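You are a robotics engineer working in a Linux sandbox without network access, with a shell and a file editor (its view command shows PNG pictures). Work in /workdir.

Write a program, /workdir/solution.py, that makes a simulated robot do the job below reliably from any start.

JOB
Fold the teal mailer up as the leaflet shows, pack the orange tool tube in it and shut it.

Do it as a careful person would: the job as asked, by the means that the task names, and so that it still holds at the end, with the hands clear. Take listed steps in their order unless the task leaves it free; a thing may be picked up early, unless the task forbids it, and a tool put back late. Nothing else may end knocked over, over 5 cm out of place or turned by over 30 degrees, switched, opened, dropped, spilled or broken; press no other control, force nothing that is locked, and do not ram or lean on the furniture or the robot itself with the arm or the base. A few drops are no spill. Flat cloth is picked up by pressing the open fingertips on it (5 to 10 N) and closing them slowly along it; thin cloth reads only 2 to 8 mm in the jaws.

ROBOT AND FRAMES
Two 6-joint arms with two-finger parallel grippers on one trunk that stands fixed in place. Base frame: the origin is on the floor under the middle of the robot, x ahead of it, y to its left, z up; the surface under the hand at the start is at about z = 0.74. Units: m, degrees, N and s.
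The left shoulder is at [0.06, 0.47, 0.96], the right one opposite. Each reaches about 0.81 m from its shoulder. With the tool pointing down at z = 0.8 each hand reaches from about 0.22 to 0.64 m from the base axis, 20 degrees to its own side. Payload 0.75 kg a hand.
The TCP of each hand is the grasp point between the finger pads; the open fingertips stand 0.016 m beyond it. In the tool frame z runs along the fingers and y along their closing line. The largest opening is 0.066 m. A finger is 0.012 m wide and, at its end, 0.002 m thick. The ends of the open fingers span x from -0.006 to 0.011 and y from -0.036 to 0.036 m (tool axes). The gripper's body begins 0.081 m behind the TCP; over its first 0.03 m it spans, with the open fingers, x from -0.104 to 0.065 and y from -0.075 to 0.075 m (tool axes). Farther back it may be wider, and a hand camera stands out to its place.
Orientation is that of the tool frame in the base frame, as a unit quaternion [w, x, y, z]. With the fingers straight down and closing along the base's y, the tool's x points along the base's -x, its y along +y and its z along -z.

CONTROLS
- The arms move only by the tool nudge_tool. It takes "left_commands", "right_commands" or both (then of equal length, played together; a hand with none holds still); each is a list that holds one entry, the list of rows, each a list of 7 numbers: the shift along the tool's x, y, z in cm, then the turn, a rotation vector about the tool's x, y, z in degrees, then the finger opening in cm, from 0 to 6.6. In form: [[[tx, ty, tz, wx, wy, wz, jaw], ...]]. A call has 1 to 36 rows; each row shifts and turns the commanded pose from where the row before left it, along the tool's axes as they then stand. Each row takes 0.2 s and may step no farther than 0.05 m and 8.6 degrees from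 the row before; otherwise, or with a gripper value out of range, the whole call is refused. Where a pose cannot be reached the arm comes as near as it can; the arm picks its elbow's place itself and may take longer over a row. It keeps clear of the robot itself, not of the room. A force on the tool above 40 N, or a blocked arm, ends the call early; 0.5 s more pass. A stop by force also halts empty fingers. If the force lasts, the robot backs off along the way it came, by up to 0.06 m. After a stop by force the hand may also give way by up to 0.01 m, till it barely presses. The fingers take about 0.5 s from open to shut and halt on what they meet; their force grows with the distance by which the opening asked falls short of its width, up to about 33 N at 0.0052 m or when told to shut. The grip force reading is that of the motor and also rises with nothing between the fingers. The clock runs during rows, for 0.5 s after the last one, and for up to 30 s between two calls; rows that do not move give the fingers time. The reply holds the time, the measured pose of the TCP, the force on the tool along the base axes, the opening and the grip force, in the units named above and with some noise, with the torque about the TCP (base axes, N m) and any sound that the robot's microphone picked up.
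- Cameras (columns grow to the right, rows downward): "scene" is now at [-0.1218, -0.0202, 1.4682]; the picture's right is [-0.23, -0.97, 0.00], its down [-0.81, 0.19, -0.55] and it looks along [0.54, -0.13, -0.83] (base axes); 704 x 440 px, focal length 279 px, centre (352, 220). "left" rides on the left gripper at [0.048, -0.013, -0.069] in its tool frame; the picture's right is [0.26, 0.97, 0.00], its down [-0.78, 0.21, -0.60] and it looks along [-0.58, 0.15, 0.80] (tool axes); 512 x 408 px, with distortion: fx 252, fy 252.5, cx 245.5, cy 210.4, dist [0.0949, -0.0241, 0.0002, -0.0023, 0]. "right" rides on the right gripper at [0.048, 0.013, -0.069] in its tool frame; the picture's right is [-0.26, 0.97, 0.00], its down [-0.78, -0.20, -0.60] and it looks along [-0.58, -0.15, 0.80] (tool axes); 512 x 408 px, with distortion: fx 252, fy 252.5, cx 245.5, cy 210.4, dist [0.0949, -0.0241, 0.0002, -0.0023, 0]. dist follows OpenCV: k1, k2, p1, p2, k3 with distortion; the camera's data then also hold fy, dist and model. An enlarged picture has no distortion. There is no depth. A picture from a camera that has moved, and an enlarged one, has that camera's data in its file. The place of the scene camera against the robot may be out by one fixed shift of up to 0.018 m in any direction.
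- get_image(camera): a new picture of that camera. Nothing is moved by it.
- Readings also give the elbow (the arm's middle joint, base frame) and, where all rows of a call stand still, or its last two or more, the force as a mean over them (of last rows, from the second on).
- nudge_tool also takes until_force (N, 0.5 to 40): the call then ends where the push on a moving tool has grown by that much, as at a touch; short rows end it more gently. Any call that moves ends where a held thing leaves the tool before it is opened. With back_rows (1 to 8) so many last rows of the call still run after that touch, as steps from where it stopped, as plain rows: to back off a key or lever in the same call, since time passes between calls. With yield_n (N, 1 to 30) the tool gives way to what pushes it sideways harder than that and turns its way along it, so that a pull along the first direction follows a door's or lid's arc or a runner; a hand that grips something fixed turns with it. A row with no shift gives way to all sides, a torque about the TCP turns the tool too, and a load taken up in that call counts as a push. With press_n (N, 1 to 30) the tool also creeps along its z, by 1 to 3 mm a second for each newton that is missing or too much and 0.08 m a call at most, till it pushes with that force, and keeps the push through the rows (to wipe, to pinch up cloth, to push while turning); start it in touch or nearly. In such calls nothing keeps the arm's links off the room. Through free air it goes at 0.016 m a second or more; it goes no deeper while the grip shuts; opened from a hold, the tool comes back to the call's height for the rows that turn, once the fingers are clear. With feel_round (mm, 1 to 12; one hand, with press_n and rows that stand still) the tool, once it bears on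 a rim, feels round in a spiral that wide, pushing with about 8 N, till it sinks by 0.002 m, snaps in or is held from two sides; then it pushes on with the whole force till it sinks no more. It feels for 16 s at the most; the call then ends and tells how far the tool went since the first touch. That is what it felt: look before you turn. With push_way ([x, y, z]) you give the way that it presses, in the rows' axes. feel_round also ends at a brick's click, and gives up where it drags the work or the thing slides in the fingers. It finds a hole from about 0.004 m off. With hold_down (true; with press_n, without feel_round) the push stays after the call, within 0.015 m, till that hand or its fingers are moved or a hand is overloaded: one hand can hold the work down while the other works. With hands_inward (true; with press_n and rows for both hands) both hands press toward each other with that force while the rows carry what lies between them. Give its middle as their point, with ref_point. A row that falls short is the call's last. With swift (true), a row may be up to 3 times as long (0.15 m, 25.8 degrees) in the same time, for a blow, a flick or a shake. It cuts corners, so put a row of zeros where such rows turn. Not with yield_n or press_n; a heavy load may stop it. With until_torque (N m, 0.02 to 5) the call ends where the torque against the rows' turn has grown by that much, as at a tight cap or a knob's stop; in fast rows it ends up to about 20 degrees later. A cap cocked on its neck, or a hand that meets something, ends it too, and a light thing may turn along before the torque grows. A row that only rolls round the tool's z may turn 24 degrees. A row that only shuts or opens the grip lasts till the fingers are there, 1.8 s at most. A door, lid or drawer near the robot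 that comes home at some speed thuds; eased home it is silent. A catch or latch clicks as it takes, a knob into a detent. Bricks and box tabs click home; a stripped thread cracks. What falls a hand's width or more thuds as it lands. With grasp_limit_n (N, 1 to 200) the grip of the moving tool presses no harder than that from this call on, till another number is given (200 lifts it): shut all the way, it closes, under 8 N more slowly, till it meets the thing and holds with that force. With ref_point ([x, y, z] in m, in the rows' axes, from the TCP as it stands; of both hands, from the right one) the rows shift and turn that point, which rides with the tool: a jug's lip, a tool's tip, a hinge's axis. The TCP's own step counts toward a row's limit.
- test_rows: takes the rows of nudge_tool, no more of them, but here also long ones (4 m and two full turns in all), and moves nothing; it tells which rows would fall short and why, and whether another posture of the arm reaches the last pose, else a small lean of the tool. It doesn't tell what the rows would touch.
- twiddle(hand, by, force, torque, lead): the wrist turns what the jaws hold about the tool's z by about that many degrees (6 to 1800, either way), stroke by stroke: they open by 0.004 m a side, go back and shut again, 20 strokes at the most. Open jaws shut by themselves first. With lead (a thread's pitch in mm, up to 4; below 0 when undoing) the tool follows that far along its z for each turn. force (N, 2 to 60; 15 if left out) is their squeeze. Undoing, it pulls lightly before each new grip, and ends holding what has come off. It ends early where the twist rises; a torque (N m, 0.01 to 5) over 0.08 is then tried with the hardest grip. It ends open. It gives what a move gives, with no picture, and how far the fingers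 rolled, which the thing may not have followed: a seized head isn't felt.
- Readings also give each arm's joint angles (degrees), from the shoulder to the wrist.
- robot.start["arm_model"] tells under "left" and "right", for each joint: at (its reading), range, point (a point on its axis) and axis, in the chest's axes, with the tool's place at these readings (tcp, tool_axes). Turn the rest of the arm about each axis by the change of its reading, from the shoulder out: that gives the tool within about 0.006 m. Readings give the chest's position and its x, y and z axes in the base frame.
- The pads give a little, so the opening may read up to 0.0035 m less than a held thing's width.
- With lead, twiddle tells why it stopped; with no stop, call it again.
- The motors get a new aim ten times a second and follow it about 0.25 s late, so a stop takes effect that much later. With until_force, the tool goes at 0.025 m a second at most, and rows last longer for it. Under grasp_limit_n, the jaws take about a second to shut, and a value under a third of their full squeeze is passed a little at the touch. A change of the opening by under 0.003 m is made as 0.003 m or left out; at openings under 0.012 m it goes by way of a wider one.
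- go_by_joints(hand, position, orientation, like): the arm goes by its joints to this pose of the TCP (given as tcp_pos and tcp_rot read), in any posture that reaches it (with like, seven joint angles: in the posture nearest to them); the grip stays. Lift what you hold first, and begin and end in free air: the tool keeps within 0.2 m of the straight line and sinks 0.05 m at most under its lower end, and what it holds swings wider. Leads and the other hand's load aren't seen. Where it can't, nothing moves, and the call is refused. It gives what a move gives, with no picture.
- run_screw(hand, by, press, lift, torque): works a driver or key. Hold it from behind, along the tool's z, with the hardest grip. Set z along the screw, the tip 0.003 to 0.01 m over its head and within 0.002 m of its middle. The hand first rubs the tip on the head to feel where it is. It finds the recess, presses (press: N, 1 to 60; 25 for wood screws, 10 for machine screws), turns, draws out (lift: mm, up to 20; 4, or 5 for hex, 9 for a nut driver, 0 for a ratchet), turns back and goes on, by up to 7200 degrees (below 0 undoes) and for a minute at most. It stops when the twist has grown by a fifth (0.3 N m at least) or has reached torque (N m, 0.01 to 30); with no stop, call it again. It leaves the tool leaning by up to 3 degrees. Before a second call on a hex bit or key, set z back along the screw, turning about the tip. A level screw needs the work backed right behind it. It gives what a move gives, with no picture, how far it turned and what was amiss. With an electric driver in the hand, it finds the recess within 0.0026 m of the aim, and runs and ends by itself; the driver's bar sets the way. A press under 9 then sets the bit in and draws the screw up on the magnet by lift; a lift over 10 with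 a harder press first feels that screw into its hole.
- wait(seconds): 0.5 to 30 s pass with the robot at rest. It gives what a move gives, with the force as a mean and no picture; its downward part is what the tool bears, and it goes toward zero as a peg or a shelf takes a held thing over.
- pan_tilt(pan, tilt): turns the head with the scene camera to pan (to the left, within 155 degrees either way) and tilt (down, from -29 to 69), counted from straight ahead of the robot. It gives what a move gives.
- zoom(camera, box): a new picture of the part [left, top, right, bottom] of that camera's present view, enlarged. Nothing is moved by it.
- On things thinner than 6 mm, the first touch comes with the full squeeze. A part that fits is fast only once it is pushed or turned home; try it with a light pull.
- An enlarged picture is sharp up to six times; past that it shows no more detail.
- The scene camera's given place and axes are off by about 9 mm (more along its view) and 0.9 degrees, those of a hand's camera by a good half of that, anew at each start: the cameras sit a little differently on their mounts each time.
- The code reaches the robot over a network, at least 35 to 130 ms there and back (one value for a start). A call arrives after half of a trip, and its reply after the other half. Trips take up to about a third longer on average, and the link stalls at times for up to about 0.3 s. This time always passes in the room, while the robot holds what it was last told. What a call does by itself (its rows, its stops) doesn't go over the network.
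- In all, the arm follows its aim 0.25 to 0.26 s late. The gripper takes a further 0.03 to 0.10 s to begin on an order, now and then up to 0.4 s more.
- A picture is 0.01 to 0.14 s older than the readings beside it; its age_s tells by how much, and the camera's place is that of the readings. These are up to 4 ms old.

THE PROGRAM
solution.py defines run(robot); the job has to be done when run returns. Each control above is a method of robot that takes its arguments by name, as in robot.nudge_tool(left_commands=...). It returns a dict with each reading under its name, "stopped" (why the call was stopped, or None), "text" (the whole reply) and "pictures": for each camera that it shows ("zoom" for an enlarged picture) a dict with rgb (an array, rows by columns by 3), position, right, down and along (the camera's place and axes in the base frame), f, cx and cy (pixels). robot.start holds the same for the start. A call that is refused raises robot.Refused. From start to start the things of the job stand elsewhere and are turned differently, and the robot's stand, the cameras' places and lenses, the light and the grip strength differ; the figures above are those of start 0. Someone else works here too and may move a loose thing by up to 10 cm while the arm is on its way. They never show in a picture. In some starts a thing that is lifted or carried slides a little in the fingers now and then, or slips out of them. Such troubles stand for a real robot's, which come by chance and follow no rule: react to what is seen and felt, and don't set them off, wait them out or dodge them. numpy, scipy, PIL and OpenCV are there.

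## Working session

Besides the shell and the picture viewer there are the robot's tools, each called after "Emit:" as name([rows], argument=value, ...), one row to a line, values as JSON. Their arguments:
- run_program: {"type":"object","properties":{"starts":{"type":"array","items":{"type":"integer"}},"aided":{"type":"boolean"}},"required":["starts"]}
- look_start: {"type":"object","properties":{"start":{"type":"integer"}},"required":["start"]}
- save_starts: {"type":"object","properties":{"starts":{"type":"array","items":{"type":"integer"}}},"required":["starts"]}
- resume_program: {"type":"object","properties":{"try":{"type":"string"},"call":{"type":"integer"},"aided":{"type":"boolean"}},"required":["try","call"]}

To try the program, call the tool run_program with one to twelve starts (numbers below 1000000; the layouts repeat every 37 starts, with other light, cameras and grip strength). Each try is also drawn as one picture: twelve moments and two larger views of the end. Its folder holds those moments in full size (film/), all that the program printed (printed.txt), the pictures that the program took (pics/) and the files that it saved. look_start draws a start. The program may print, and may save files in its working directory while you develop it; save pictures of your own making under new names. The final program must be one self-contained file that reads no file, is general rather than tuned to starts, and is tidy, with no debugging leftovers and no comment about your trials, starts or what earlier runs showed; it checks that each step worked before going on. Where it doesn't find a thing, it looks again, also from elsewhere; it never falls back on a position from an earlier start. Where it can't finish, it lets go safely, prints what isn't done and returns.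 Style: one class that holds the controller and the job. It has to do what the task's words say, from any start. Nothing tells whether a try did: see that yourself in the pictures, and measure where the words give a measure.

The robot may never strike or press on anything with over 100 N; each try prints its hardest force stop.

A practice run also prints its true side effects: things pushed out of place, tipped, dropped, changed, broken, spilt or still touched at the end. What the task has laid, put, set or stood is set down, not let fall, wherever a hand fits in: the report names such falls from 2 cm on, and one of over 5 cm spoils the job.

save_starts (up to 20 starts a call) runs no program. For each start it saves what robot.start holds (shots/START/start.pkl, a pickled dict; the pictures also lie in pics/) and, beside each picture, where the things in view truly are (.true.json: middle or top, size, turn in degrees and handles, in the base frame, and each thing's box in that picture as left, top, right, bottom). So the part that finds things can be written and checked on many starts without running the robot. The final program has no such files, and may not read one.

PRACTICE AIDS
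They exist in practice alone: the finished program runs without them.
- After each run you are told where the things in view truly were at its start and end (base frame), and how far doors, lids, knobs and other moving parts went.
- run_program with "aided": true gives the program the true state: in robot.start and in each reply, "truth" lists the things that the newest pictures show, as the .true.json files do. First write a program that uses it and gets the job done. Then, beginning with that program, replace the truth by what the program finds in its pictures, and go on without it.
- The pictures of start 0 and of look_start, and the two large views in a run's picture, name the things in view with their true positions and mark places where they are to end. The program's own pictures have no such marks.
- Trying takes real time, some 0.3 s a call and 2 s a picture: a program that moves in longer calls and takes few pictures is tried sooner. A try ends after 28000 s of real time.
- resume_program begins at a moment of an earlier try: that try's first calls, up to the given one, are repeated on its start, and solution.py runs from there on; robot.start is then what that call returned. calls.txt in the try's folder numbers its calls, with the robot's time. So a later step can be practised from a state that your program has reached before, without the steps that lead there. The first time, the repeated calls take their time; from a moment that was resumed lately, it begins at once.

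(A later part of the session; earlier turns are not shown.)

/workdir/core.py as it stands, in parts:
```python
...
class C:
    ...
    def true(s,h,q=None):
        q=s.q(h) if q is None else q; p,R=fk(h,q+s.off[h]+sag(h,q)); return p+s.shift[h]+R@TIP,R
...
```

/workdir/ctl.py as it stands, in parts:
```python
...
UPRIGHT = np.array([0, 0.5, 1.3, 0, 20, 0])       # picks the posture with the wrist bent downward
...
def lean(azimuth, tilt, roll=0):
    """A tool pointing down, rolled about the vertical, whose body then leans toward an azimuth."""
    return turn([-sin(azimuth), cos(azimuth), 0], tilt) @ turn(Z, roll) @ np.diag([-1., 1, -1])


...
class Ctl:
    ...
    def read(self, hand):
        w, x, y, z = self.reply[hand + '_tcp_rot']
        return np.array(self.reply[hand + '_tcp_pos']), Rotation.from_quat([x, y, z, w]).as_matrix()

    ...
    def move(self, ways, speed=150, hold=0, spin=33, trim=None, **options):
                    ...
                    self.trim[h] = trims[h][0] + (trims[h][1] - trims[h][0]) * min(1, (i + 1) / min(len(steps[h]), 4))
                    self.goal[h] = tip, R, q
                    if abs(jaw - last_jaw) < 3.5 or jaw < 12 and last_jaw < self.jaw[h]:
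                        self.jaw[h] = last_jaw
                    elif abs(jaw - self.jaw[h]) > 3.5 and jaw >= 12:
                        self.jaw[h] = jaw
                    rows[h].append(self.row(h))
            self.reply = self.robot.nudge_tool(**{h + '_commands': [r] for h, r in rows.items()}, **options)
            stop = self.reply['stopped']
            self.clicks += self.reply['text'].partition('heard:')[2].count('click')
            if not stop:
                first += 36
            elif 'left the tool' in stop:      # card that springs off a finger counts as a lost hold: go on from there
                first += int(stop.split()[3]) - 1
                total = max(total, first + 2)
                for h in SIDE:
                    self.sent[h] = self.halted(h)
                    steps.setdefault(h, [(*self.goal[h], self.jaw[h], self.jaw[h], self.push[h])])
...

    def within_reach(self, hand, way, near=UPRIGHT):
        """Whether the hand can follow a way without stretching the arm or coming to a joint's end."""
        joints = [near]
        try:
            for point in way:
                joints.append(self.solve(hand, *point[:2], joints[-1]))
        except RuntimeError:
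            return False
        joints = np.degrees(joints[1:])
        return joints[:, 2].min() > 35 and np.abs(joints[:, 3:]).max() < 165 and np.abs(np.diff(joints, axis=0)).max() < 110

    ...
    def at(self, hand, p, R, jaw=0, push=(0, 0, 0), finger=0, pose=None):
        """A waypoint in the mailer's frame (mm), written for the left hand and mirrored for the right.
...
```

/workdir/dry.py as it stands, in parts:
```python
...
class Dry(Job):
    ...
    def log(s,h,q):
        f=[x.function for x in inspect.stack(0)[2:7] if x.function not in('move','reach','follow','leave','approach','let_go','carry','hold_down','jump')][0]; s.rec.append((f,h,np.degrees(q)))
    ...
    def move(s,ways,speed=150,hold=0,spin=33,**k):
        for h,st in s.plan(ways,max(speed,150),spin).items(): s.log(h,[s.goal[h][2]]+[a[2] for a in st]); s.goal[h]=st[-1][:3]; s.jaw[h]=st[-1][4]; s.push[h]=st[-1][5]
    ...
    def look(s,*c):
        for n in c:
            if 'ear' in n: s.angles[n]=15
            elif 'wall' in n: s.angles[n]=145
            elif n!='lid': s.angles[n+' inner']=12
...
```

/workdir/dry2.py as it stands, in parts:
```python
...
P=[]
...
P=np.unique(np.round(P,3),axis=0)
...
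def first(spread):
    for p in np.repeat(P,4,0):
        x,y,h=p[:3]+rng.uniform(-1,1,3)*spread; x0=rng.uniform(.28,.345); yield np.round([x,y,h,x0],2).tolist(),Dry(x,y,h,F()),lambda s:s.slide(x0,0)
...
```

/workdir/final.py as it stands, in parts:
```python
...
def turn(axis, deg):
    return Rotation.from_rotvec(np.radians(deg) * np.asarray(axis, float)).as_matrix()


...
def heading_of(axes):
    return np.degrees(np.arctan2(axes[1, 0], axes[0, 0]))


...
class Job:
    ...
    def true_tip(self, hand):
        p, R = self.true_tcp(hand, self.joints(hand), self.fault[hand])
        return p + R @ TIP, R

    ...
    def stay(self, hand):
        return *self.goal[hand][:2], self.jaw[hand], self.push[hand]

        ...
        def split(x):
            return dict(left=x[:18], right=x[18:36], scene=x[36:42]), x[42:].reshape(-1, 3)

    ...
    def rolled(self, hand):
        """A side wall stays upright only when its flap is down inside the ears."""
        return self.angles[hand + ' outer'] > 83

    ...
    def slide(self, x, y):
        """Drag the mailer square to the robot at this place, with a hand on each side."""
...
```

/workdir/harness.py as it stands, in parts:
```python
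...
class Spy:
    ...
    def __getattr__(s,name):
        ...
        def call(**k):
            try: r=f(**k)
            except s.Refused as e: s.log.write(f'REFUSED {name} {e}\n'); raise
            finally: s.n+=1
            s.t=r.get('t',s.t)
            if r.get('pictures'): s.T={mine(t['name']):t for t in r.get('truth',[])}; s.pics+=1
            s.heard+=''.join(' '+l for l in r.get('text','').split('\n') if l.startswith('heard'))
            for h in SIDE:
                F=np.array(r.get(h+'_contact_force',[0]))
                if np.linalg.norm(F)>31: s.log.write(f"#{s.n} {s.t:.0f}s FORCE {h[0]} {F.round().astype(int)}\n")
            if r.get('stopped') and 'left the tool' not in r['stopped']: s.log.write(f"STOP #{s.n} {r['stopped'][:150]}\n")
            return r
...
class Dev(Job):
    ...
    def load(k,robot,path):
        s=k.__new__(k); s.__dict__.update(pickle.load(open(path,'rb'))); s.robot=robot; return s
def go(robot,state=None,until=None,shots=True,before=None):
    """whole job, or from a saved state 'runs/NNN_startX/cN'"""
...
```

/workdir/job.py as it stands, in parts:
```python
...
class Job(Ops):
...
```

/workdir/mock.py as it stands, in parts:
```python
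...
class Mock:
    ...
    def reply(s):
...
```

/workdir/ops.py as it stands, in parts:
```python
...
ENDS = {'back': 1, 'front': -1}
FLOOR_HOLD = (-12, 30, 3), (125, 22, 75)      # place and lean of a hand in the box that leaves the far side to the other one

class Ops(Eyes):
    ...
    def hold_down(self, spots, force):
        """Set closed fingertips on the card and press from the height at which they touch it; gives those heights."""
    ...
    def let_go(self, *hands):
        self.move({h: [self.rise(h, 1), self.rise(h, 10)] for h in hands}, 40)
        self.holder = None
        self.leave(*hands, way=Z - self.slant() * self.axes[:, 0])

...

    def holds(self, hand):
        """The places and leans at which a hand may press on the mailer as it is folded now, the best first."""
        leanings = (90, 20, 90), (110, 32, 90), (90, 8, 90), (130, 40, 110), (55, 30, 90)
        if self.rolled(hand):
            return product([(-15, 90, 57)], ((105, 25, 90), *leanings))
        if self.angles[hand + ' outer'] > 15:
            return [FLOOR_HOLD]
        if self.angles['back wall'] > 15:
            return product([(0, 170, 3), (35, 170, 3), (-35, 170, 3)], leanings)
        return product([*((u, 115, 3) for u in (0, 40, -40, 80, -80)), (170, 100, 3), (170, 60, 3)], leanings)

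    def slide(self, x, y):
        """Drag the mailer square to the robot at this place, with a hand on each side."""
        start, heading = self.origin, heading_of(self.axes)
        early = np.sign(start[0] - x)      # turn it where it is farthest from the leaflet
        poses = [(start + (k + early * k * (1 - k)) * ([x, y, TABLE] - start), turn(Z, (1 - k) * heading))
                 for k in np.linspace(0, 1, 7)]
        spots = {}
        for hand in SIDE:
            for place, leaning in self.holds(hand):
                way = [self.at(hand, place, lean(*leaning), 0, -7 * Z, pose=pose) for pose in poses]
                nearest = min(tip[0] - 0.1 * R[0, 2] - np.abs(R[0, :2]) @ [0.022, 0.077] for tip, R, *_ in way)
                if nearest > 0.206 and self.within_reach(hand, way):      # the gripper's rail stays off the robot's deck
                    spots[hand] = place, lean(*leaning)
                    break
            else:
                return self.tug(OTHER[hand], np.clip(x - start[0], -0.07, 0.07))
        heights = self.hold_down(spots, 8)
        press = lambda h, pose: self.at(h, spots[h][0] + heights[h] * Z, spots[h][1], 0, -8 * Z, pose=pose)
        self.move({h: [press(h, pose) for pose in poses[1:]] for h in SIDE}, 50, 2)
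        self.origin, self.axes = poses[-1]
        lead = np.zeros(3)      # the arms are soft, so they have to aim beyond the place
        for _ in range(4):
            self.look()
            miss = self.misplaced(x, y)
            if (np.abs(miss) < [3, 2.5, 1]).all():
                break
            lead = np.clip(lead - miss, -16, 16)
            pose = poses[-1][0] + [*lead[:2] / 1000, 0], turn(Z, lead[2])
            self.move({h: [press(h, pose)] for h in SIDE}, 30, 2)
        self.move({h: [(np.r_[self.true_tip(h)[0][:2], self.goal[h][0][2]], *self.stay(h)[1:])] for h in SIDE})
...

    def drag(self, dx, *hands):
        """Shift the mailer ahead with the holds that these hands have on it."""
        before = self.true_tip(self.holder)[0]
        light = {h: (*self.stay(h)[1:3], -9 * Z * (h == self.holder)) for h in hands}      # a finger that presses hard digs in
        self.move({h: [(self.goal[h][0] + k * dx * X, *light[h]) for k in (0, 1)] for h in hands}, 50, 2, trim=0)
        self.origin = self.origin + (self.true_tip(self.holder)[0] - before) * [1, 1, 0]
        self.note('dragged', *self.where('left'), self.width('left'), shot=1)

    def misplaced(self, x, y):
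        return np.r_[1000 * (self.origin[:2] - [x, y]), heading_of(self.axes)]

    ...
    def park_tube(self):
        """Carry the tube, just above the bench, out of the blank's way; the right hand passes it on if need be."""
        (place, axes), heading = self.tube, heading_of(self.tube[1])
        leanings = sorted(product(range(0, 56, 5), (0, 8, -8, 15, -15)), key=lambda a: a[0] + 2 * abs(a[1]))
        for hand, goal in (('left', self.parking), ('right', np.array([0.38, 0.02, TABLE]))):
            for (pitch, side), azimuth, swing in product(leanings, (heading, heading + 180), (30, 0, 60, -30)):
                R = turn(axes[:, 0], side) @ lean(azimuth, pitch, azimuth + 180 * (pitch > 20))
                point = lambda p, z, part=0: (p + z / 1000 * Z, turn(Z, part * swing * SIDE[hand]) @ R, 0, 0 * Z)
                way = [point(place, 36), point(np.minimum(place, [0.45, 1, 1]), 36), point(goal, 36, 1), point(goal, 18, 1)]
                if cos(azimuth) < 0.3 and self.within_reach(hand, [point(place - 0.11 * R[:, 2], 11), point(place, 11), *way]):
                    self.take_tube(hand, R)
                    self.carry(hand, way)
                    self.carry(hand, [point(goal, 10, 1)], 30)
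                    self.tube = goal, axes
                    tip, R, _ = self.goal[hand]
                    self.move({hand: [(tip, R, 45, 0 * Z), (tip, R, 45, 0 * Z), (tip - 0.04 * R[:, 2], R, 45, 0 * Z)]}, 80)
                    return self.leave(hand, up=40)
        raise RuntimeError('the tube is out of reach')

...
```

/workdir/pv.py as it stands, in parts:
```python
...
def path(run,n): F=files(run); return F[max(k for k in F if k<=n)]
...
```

```bash
cd /workdir && export OMP_NUM_THREADS=1 && cp ctl.py ctl_v12.py && cp ops.py ops_v12.py && python3 - <<'E'
def sub(f,a,b):
    s=open(f).read(); assert s.count(a)==1,(f,a,s.count(a)); open(f,'w').write(s.replace(a,b))
sub('ctl.py',"""            stop = self.reply['stopped']
            self.clicks""","""            stop = self.reply['stopped'] or ('out of reach' in self.reply['text'] and 'a hand fell short of its way')
            self.clicks""")
sub('ctl.py','''    def within_reach(self, hand, way, near=UPRIGHT):
        """Whether the hand can follow a way without stretching the arm or coming to a joint's end."""
        joints = [near]''','''    def within_reach(self, hand, way, bend):
        """Whether the hand can follow a way without stretching the arm or coming to a joint's end, its wrist bent so far."""
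        joints = [UPRIGHT]''')
sub('ctl.py',"""        return joints[:, 2].min() > 35 and np.abs(joints[:, 3:]).max() < 165 and np.abs(np.diff(joints, axis=0)).max() < 110""",
"""        return (joints[:, 2].min() > 35 and np.abs(joints[:, 3:]).max() < 165 and np.abs(np.diff(joints, axis=0)).max() < 110
                and joints[:, 4].min() > bend)""")
sub('ops.py',"""            for place, leaning in self.holds(hand):
                way = [self.at(hand, place, lean(*leaning), 0, -7 * Z, pose=pose) for pose in poses]
                nearest = min(tip[0] - 0.1 * R[0, 2] - np.abs(R[0, :2]) @ [0.022, 0.077] for tip, R, *_ in way)
                if nearest > 0.206 and self.within_reach(hand, way):      # the gripper's rail stays off the robot's deck""",
"""            for bend, (place, leaning) in product(BENDS, self.holds(hand)):
                way = [self.at(hand, place + up * Z, lean(*leaning), pose=pose)
                       for pose, up in ((poses[0], 85), *product(poses, [0]), (poses[-1], 80))]
                nearest = min(tip[0] - 0.1 * R[0, 2] - np.abs(R[0, :2]) @ [0.022, 0.077] for tip, R, *_ in way)
                if nearest > 0.206 and self.within_reach(hand, way, bend):      # the gripper's rail stays off the robot's deck""")
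sub('ops.py',"""FLOOR_HOLD = """,'''BENDS = 16, 8, -90      # a wrist that is nearly straight has to spin for small moves, so ways that keep it bent come first
FLOOR_HOLD = ''')
sub('ops.py',"""            for (pitch, side), azimuth, swing in product(leanings, (heading, heading + 180), (30, 0, 60, -30)):""",
"""            for bend, (pitch, side), azimuth, swing in product(BENDS, leanings, (heading, heading + 180), (30, 0, 60, -30)):""")
sub('ops.py',"point(place, 11), *way]):","point(place, 11), *way], bend):")
sub('harness.py',"            if r.get('stopped') and","            if 'out of reach' in r.get('text',''): s.log.write(f\"STOP #{s.n} short {[l for l in r['text'].split(chr(10)) if 'out of reach' in l]}\\n\")\n            if r.get('stopped') and")
E
time python3 dry2.py 2>&1 | cut -c1-330
```

```text
37 [   0.241   -0.22   -37.       0.429    0.007 -170.   ] [  0.402   0.133  37.      0.588   0.275 180.   ]
first 148 tugs 3 bad 0 [] |q5|<5,10,15: 0 0 2 [(11, 7, 'slide', 'left', [0.39, -0.11, -37.02, 0.32]), (13, 20, 'slide', 'left', [0.41, -0.08, -36.65, 0.3]), (16, 0, 'slide', 'left', [0.31, 0.0, 9.96, 0.33])]
first moved 148 tugs 1 bad 2 [([0.39, -0.13, -32.93, 0.28], 'the right hand cannot '), ([0.43, -0.1, -33.37, 0.3], 'the right hand cannot ')] |q5|<5,10,15: 0 0 3 [(11, 18, 'slide', 'left', [0.45, -0.1, -29.2, 0.32]), (12, 19, 'slide', 'right', [0.27, 0.16, 38.1, 0.28]), (13, 18, 'slide', 'left', [0.39, -0.18, -13.61, 0.29])]
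to front 60 tugs 0 bad 0 [] |q5|<5,10,15: 0 0 0 [(20, 0, 'slide', 'right', [0.37, 0.01, -7.32]), (21, 0, 'slide', 'left', [0.36, -0.0, 5.79]), (22, 0, 'slide', 'left', [0.37, -0.01, 5.38])]
to home 60 tugs 0 bad 0 [] |q5|<5,10,15: 0 0 0 [(25, 2, 'slide', 'left', [0.42, 0.01, 7.53]), (26, 1, 'slide', 'left', [0.4, 0.01, 1.8]), (26, 0, 'slide', 'right', [0.4, 0.01, -7.64])]
home moved 60 tugs 0 bad 0 [] |q5|<5,10,15: 0 0 0 [(17, 0, 'slide', 'left', [0.33, -0.02, 6.92]), (17, 0, 'slide', 'left', [0.34, 0.03, 6.86]), (18, 0, 'slide', 'right', [0.32, -0.05, -6.58])]
one side 60 tugs 0 bad 0 [] |q5|<5,10,15: 0 0 0 [(17, 0, 'slide', 'left', [0.33, 0.01, 3.95]), (18, 0, 'slide', 'left', [0.33, -0.03, 7.85]), (18, 0, 'slide', 'left', [0.34, 0.0, 4.2])]
both 60 tugs 0 bad 0 [] |q5|<5,10,15: 0 0 0 [(16, 0, 'slide', 'left', [0.33, 0.02, 5.2]), (18, 0, 'slide', 'left', [0.35, 0.02, 4.89]), (18, 0, 'slide', 'right', [0.34, -0.04, -4.59])]
park 111 tugs 0 bad 0 [] |q5|<5,10,15: 0 0 0 [(17, 7, 'park_tube', 'left', [0.52, 0.22, -32.0]), (23, 4, 'park_tube', 'left', [0.5, 0.04, -56.0]), (23, 4, 'park_tube', 'left', [0.59, 0.01, 170.0])]
park moved 111 tugs 0 bad 1 [([0.64, -0.0, 170.57], 'the tube is out of rea')] |q5|<5,10,15: 0 0 0 [(16, 8, 'park_tube', 'left', [0.52, 0.18, -27.77]), (17, 7, 'park_tube', 'left', [0.55, 0.07, -36.82]), (18, 6, 'park_tube', 'left', [0.45, 0.11, -41.79])]
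pack 100 tugs 0 bad 0 [] |q5|<5,10,15: 0 0 0 [(19, 0, 'pack_tube', 'left', [0.48, 0.37, 169.0]), (20, 0, 'pack_tube', 'left', [0.48, 0.42, -159.97]), (20, 0, 'pack_tube', 'left', [0.46, 0.34, 81.41])]
real	0m12.897s
user	0m12.743s
sys	0m0.120s
```

```bash
cd /workdir && export OMP_NUM_THREADS=1 && cat > dry3.py <<'E'
from dry2 import *
import traceback
print(P[np.argsort(P[:,0])][-8:].round(2))
cnt=Counter()
for x in (.24,.28,.32,.36,.40,.44,.48):
  row=''
  for h in (-45,-37,-25,0,25,37,45):
    row+=' |'
    for y in (-.25,-.2,-.15,-.1,-.05,0,.05,.1,.15,.2):
        s=Dry(x,y,h,F()); s.rec=[]
        try: s.slide(.32,0); c='T' if any(k[0] in('hold','tug','drag') for k in s.rec) else '.'
        except RuntimeError as e: c='t' if any('tug'==f.name for f in traceback.extract_tb(e.__traceback__)) else 'x'; cnt[' '.join(f.name for f in traceback.extract_tb(e.__traceback__)[2:])]+=1
        row+=c
  print(x,row)
print(cnt)
E
python3 dry3.py
```

```text
[[   0.34   -0.16   -9.      0.59    0.01  170.  ]
 [   0.34   -0.22   18.      0.5     0.02  171.  ]
 [   0.35    0.02  -14.      0.56    0.13 -156.  ]
 [   0.36   -0.02   -3.      0.47    0.24  -21.  ]
 [   0.36   -0.02   -3.      0.47    0.24  -21.  ]
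 [   0.39   -0.17   13.      0.55    0.07 -170.  ]
 [   0.39   -0.11  -37.      0.55    0.1     5.  ]
 [   0.4    -0.08  -37.      0.52    0.2    27.  ]]
0.24  |T......... |.......... |t......... |.......... |.......... |.......... |.x........
0.28  |TT........ |t......... |.......... |.......... |.......... |.......... |x........T
0.32  |TT........ |t......... |t......... |.......... |.......... |T........T |........TT
0.36  |TTT....... |TT........ |T......... |.......... |.......... |.........t |.x......TT
0.4  |tTTT...... |Ttt....... |Tt........ |.......... |T........T |........tt |.......TTT
0.44  |tTTTT..... |TTtt...... |TTT....... |T......... |T.......TT |T......ttT |......TTtT
0.48  |TtttTTT... |TTttt..... |TTTT...... |T........T |T......tTT |T.....tttT |T...TtTtTT
Counter({'tug hold hold_down approach reach solve': 15, 'tug hold hold_down approach reach move plan solve': 6, 'tug hold hold_down move plan solve': 6, 'move plan solve': 3, 'tug let_go leave move plan solve': 1, 'tug drag move plan solve': 1})
```

```bash
cd /workdir && export OMP_NUM_THREADS=1 && cat > dry4.py <<'E'
from dry2 import *
Z0={k:np.zeros(18) for k in SIDE}
def ok(s,hand,place,leaning,poses):
    way=[s.at(hand,place+up*Z,lean(*leaning),pose=pose) for pose,up in ((poses[0],85),*product(poses,[0]),(poses[-1],80))]
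    nearest=min(tip[0]-0.1*R[0,2]-np.abs(R[0,:2])@[0.022,0.077] for tip,R,*_ in way)
    return nearest>0.206,s.within_reach(hand,way,8)
for x,y,h in ((.39,-.11,-37),(.36,-.25,-37),(.44,.15,37),(.44,-.25,0),(.28,-.25,-45),(.48,-.1,-37)):
    s=Dry(x,y,h,Z0); start=s.origin; early=np.sign(x-.32)
    poses=[(start+(k+early*k*(1-k))*([.32,0,TABLE]-start),turn(Z,(1-k)*h)) for k in np.linspace(0,1,7)]
    t=''
    for hand in SIDE:
        t+=f' {hand}:'+str([sum(all(ok(s,hand,p,l,poses[:n])) for p,l in s.holds(hand)) for n in (1,3,4,7)])
        ex=[(p,) for p in((0,50,3),(-40,50,3),(40,50,3),(-80,50,3),(0,170,3),(80,50,3),(0,0,3),(-80,0,3))]
        t+=' more '+str([sum(all(ok(s,hand,np.array(p[0]),l,poses)) for l in ((90,20,90),(110,32,90),(90,8,90),(130,40,110),(55,30,90))) for p in ex])
    print(x,y,h,t)
E
python3 dry4.py
```

```text
0.39 -0.11 -37  left:[11, 11, 10, 1] more [1, 0, 0, 0, 1, 0, 0, 0] right:[21, 17, 16, 14] more [1, 1, 2, 0, 1, 3, 1, 0]
0.36 -0.25 -37  left:[3, 3, 2, 0] more [0, 0, 0, 0, 0, 0, 0, 0] right:[19, 15, 16, 16] more [3, 1, 3, 0, 0, 3, 3, 0]
0.44 0.15 37  left:[23, 21, 20, 18] more [3, 1, 3, 0, 2, 3, 3, 0] right:[3, 3, 3, 0] more [0, 0, 0, 0, 0, 0, 0, 0]
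0.44 -0.25 0  left:[2, 1, 0, 0] more [0, 0, 0, 0, 1, 0, 0, 0] right:[33, 31, 27, 20] more [4, 1, 4, 0, 4, 4, 4, 0]
0.28 -0.25 -45  left:[3, 1, 0, 0] more [0, 0, 0, 0, 0, 0, 0, 0] right:[8, 8, 8, 8] more [0, 0, 0, 0, 0, 3, 0, 0]
0.48 -0.1 -37  left:[3, 3, 3, 0] more [0, 0, 0, 0, 0, 0, 0, 0] right:[28, 23, 20, 18] more [2, 1, 3, 0, 3, 3, 2, 0]
```

```bash
cd /workdir && export OMP_NUM_THREADS=1 && python3 - <<'E'
s=open('ops.py').read()
a=s.index("    def holds(self, hand):"); b=s.index("    def drag(self")
s=s[:a]+'''    def holds(self, hand):
        """The places and leans at which a hand may press on the mailer as it is folded now, the best first."""
        if self.rolled(hand):
            return product([(-15, 90, 57)], ((105, 25, 90), *LEANINGS))
        if self.angles[hand + ' outer'] > 15:
            return [FLOOR_HOLD]
        if self.angles['back wall'] > 15:
            return product([(0, 170, 3), (35, 170, 3), (-35, 170, 3)], LEANINGS)
        return product([*((u, 115, 3) for u in (0, 40, -40, 80, -80)), (170, 100, 3), (170, 60, 3)], LEANINGS)

    def pick_hold(self, hand, holds, poses):
        """The first of these places and leans from which the hand can drag the mailer through these poses, or None."""
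        for bend, (place, leaning) in product(BENDS, holds):
            way = [self.at(hand, place + up * Z, lean(*leaning), pose=pose)
                   for pose, up in ((poses[0], 85), *product(poses, [0]), (poses[-1], 80))]
            nearest = min(tip[0] - 0.1 * R[0, 2] - np.abs(R[0, :2]) @ [0.022, 0.077] for tip, R, *_ in way)
            if nearest > 0.206 and self.within_reach(hand, way, bend):      # the gripper's rail stays off the robot's deck
                return place, lean(*leaning)

    def plan_slide(self, x, y):
        """Holds and poses for a slide to this place: all of the way, else a part of it, else a part with one hand."""
        start, heading = self.origin, heading_of(self.axes)
        early = np.sign(start[0] - x)      # turn it where it is farthest from the leaflet
        poses = [(start + (k + early * k * (1 - k)) * ([x, y, TABLE] - start), turn(Z, (1 - k) * heading))
                 for k in np.linspace(0, 1, 7)]
        for count in (7, 4, 2):
            spots = {h: self.pick_hold(h, self.holds(h), poses[:count]) for h in SIDE}
            if all(spots.values()):
                return spots, poses[:count]
        hand, poses = 'left' if start[1] > y else 'right', [(place, self.axes) for place, _ in poses[:3]]
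        if spot := self.pick_hold(hand, product([(20, 0, 3), (-12, 60, 3)], LEANINGS), poses):
            return {hand: spot}, poses
        raise RuntimeError('the mailer is out of reach')

    def slide(self, x, y):
        """Drag the mailer toward this place and square to the robot, with a hand on each side."""
        spots, poses = self.plan_slide(x, y)
        heights = self.hold_down(spots, 8)
        press = lambda h, pose: self.at(h, spots[h][0] + heights[h] * Z, spots[h][1], 0, -8 * Z, pose=pose)
        self.move({h: [press(h, pose) for pose in poses[1:]] for h in spots}, 50, 2)
        self.origin, self.axes = poses[-1]
        lead = np.zeros(3)      # the arms are soft, so they have to aim beyond the place
        for _ in range(4 * (len(poses) == 7)):
            self.look()
            miss = self.misplaced(x, y)
            if (np.abs(miss) < [3, 2.5, 1]).all():
                break
            lead = np.clip(lead - miss, -16, 16)
            pose = poses[-1][0] + [*lead[:2] / 1000, 0], turn(Z, lead[2])
            self.move({h: [press(h, pose)] for h in spots}, 30, 2)
        self.move({h: [(np.r_[self.true_tip(h)[0][:2], self.goal[h][0][2]], *self.stay(h)[1:])] for h in spots})
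        self.let_go(*spots)

'''+s[b:]
s=s.replace("FLOOR_HOLD = ","LEANINGS = (90, 20, 90), (110, 32, 90), (90, 8, 90), (130, 40, 110), (55, 30, 90)      # of a hand that slides the mailer\nFLOOR_HOLD = ",1)
open('ops.py','w').write(s)
E
cat > dry3.py <<'E'
from dry2 import *
import traceback
cnt=Counter()
for x in (.2,.24,.28,.32,.36,.40,.44,.48):
  row=''
  for h in (-45,-37,-25,0,25,37,45):
    row+=' |'
    for y in (-.3,-.25,-.2,-.15,-.1,0,.05,.1,.15,.2):
        s=Dry(x,y,h,F()); s.rec=[]; n=0; one=0
        try:
            while abs(s.misplaced(.32,0)).max()>1 and n<8: n+=1; one|=len(s.plan_slide(.32,0)[0])==1; s.slide(.32,0)
            c=' abcdefgh'[n] if one else '.' if n==1 else str(n)
        except RuntimeError as e: c='X' if 'out of' in str(e) else 'x'; cnt[' '.join(f.name for f in traceback.extract_tb(e.__traceback__)[1:])]+=1
        row+=c
  print(x,row)
print(cnt)
E
time python3 dry3.py
```

```text
0.2  |XXXXXXbbcd |Xx....2..b |Xx........ |X......... |X......... |ccb..2.... |dddcbbXXXX
0.24  |XX........ |X......... |X......... |.......... |.......... |2x........ |3.........
0.28  |d32....... |x2........ |x......... |.......... |2......... |.......... |2........2
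0.32  |322....... |322....... |22........ |.....0.... |b......... |b........2 |.........2
0.36  |b222...... |222....... |22........ |b......... |b......... |b2.......2 |2.......22
0.4  |c2222..... |b222...... |222....... |b......... |b2.......2 |b.......22 |b......222
0.44  |cc2222.... |b2222..... |b222...... |b2........ |bb......22 |bb....2222 |bb....2222
0.48  |ccc2222... |bb222..... |b2222....2 |b2........ |bb.....222 |bb....2222 |bb...2222c
Counter({'plan_slide': 18, 'slide let_go leave move plan solve': 4, 'slide move plan solve': 1})
real	0m41.696s
user	0m41.647s
sys	0m0.035s
```

```bash
cd /workdir && export OMP_NUM_THREADS=1 && python3 - <<'E'
def sub(f,a,b):
    s=open(f).read(); assert s.count(a)==1,(f,a,s.count(a)); open(f,'w').write(s.replace(a,b))
sub('ops.py',"""        hand, poses = 'left' if start[1] > y else 'right', [(place, self.axes) for place, _ in poses[:3]]
        if spot := self.pick_hold(hand, product([(20, 0, 3), (-12, 60, 3)], LEANINGS), poses):
            return {hand: spot}, poses
""","""        poses = [(place, self.axes) for place, _ in poses[:3]]
        for hand in sorted(SIDE, key=lambda h: SIDE[h] * (y - start[1])):
            if spot := self.pick_hold(hand, [*product([(20, 0, 3)], LEANINGS), *self.holds(hand)], poses):
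                return {hand: spot}, poses
""")
E
python3 dry3.py; python3 - <<'E'
import json,glob
o={}
for f in glob.glob('/workdir/shots/*/pics/000_scene.true.json'):
    J=json.load(open(f)); J=J if isinstance(J,list) else J['things']; T={t['name']:t for t in J}; n=int(f.split('/')[3])
    if 'teal mailer' in T: m=T['teal mailer']; o[n%37]=(round(m['centre'][0],2),round(m['centre'][1],2),round(m['yaw']+90))
print(sorted(o.items()))
E
```

```text
0.2  |Xcbbbbbbcd |xx....2..b |cx........ |b......... |b......... |ccb..2.... |dddcbbbbbb
0.24  |cc........ |c......... |c......... |.......... |.......... |2x........ |3.........
0.28  |d32....... |x2........ |x......... |.......... |2......... |.......... |2........2
0.32  |322....... |322....... |22........ |.....0.... |b......... |b........2 |.........2
0.36  |b222...... |222....... |22........ |b......... |b......... |b2.......2 |2.......22
0.4  |c2222..... |b222...... |222....... |b......... |b2.......2 |b.......22 |b......222
0.44  |cc2222.... |b2222..... |b222...... |b2........ |bb......22 |bb....2222 |bb....2222
0.48  |ccc2222... |bb222..... |b2222....2 |b2........ |bb.....222 |bb....2222 |bb...2222c
Counter({'slide let_go leave move plan solve': 5, 'plan_slide': 1, 'slide move plan solve': 1})
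[(0, (0.34, -0.04, -6)), (1, (0.36, -0.02, -3)), (2, (0.26, -0.02, -22)), (3, (0.29, 0.02, 20)), (4, (0.34, -0.16, -9)), (5, (0.28, -0.02, 12)), (6, (0.25, -0.05, -14)), (7, (0.4, -0.08, -37)), (8, (0.32, -0.04, -28)), (9, (0.31, 0.0, 9)), (10, (0.32, -0.14, 34)), (11, (0.33, -0.01, 14)), (12, (0.39, -0.11, -37)), (13, (0.26, 0.13, 37)), (14, (0.28, -0.07, -27)), (15, (0.35, 0.02, -14)), (16, (0.24, -0.04, 24)), (17, (0.33, 0.09, -3)), (18, (0.32, -0.05, 1)), (19, (0.33, -0.12, -13)), (20, (0.34, -0.14, 22)), (21, (0.33, 0.03, -8)), (22, (0.31, 0.08, -8)), (23, (0.39, -0.17, 13)), (24, (0.28, 0.02, 28)), (25, (0.25, 0.01, -9)), (26, (0.34, -0.22, 18)), (27, (0.24, -0.1, -11)), (28, (0.28, -0.03, -33)), (29, (0.26, -0.03, 12)), (30, (0.31, -0.12, 3)), (31, (0.29, -0.11, -2))]
```

```bash
cd /workdir; cat > solution.py <<'E'
import sys,os; sys.path.insert(0,'/workdir')
from harness import *
N=int(os.getcwd().split('start')[-1]); used=[]
def plan_slide(s,x,y):
    spots,poses=Job.plan_slide(s,x,y)
    if not used and N in(158,174):
        used.append(1)
        if N==158: return spots,poses[:4]
        poses=[(p,s.axes) for p,_ in poses[:3]]; return {'right':s.pick_hold('right',product([(20,0,3)],LEANINGS),poses)},poses
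    return spots,poses
Dev.plan_slide=plan_slide
def run(robot):
    go(robot)
E
```

```text
(no output)
```

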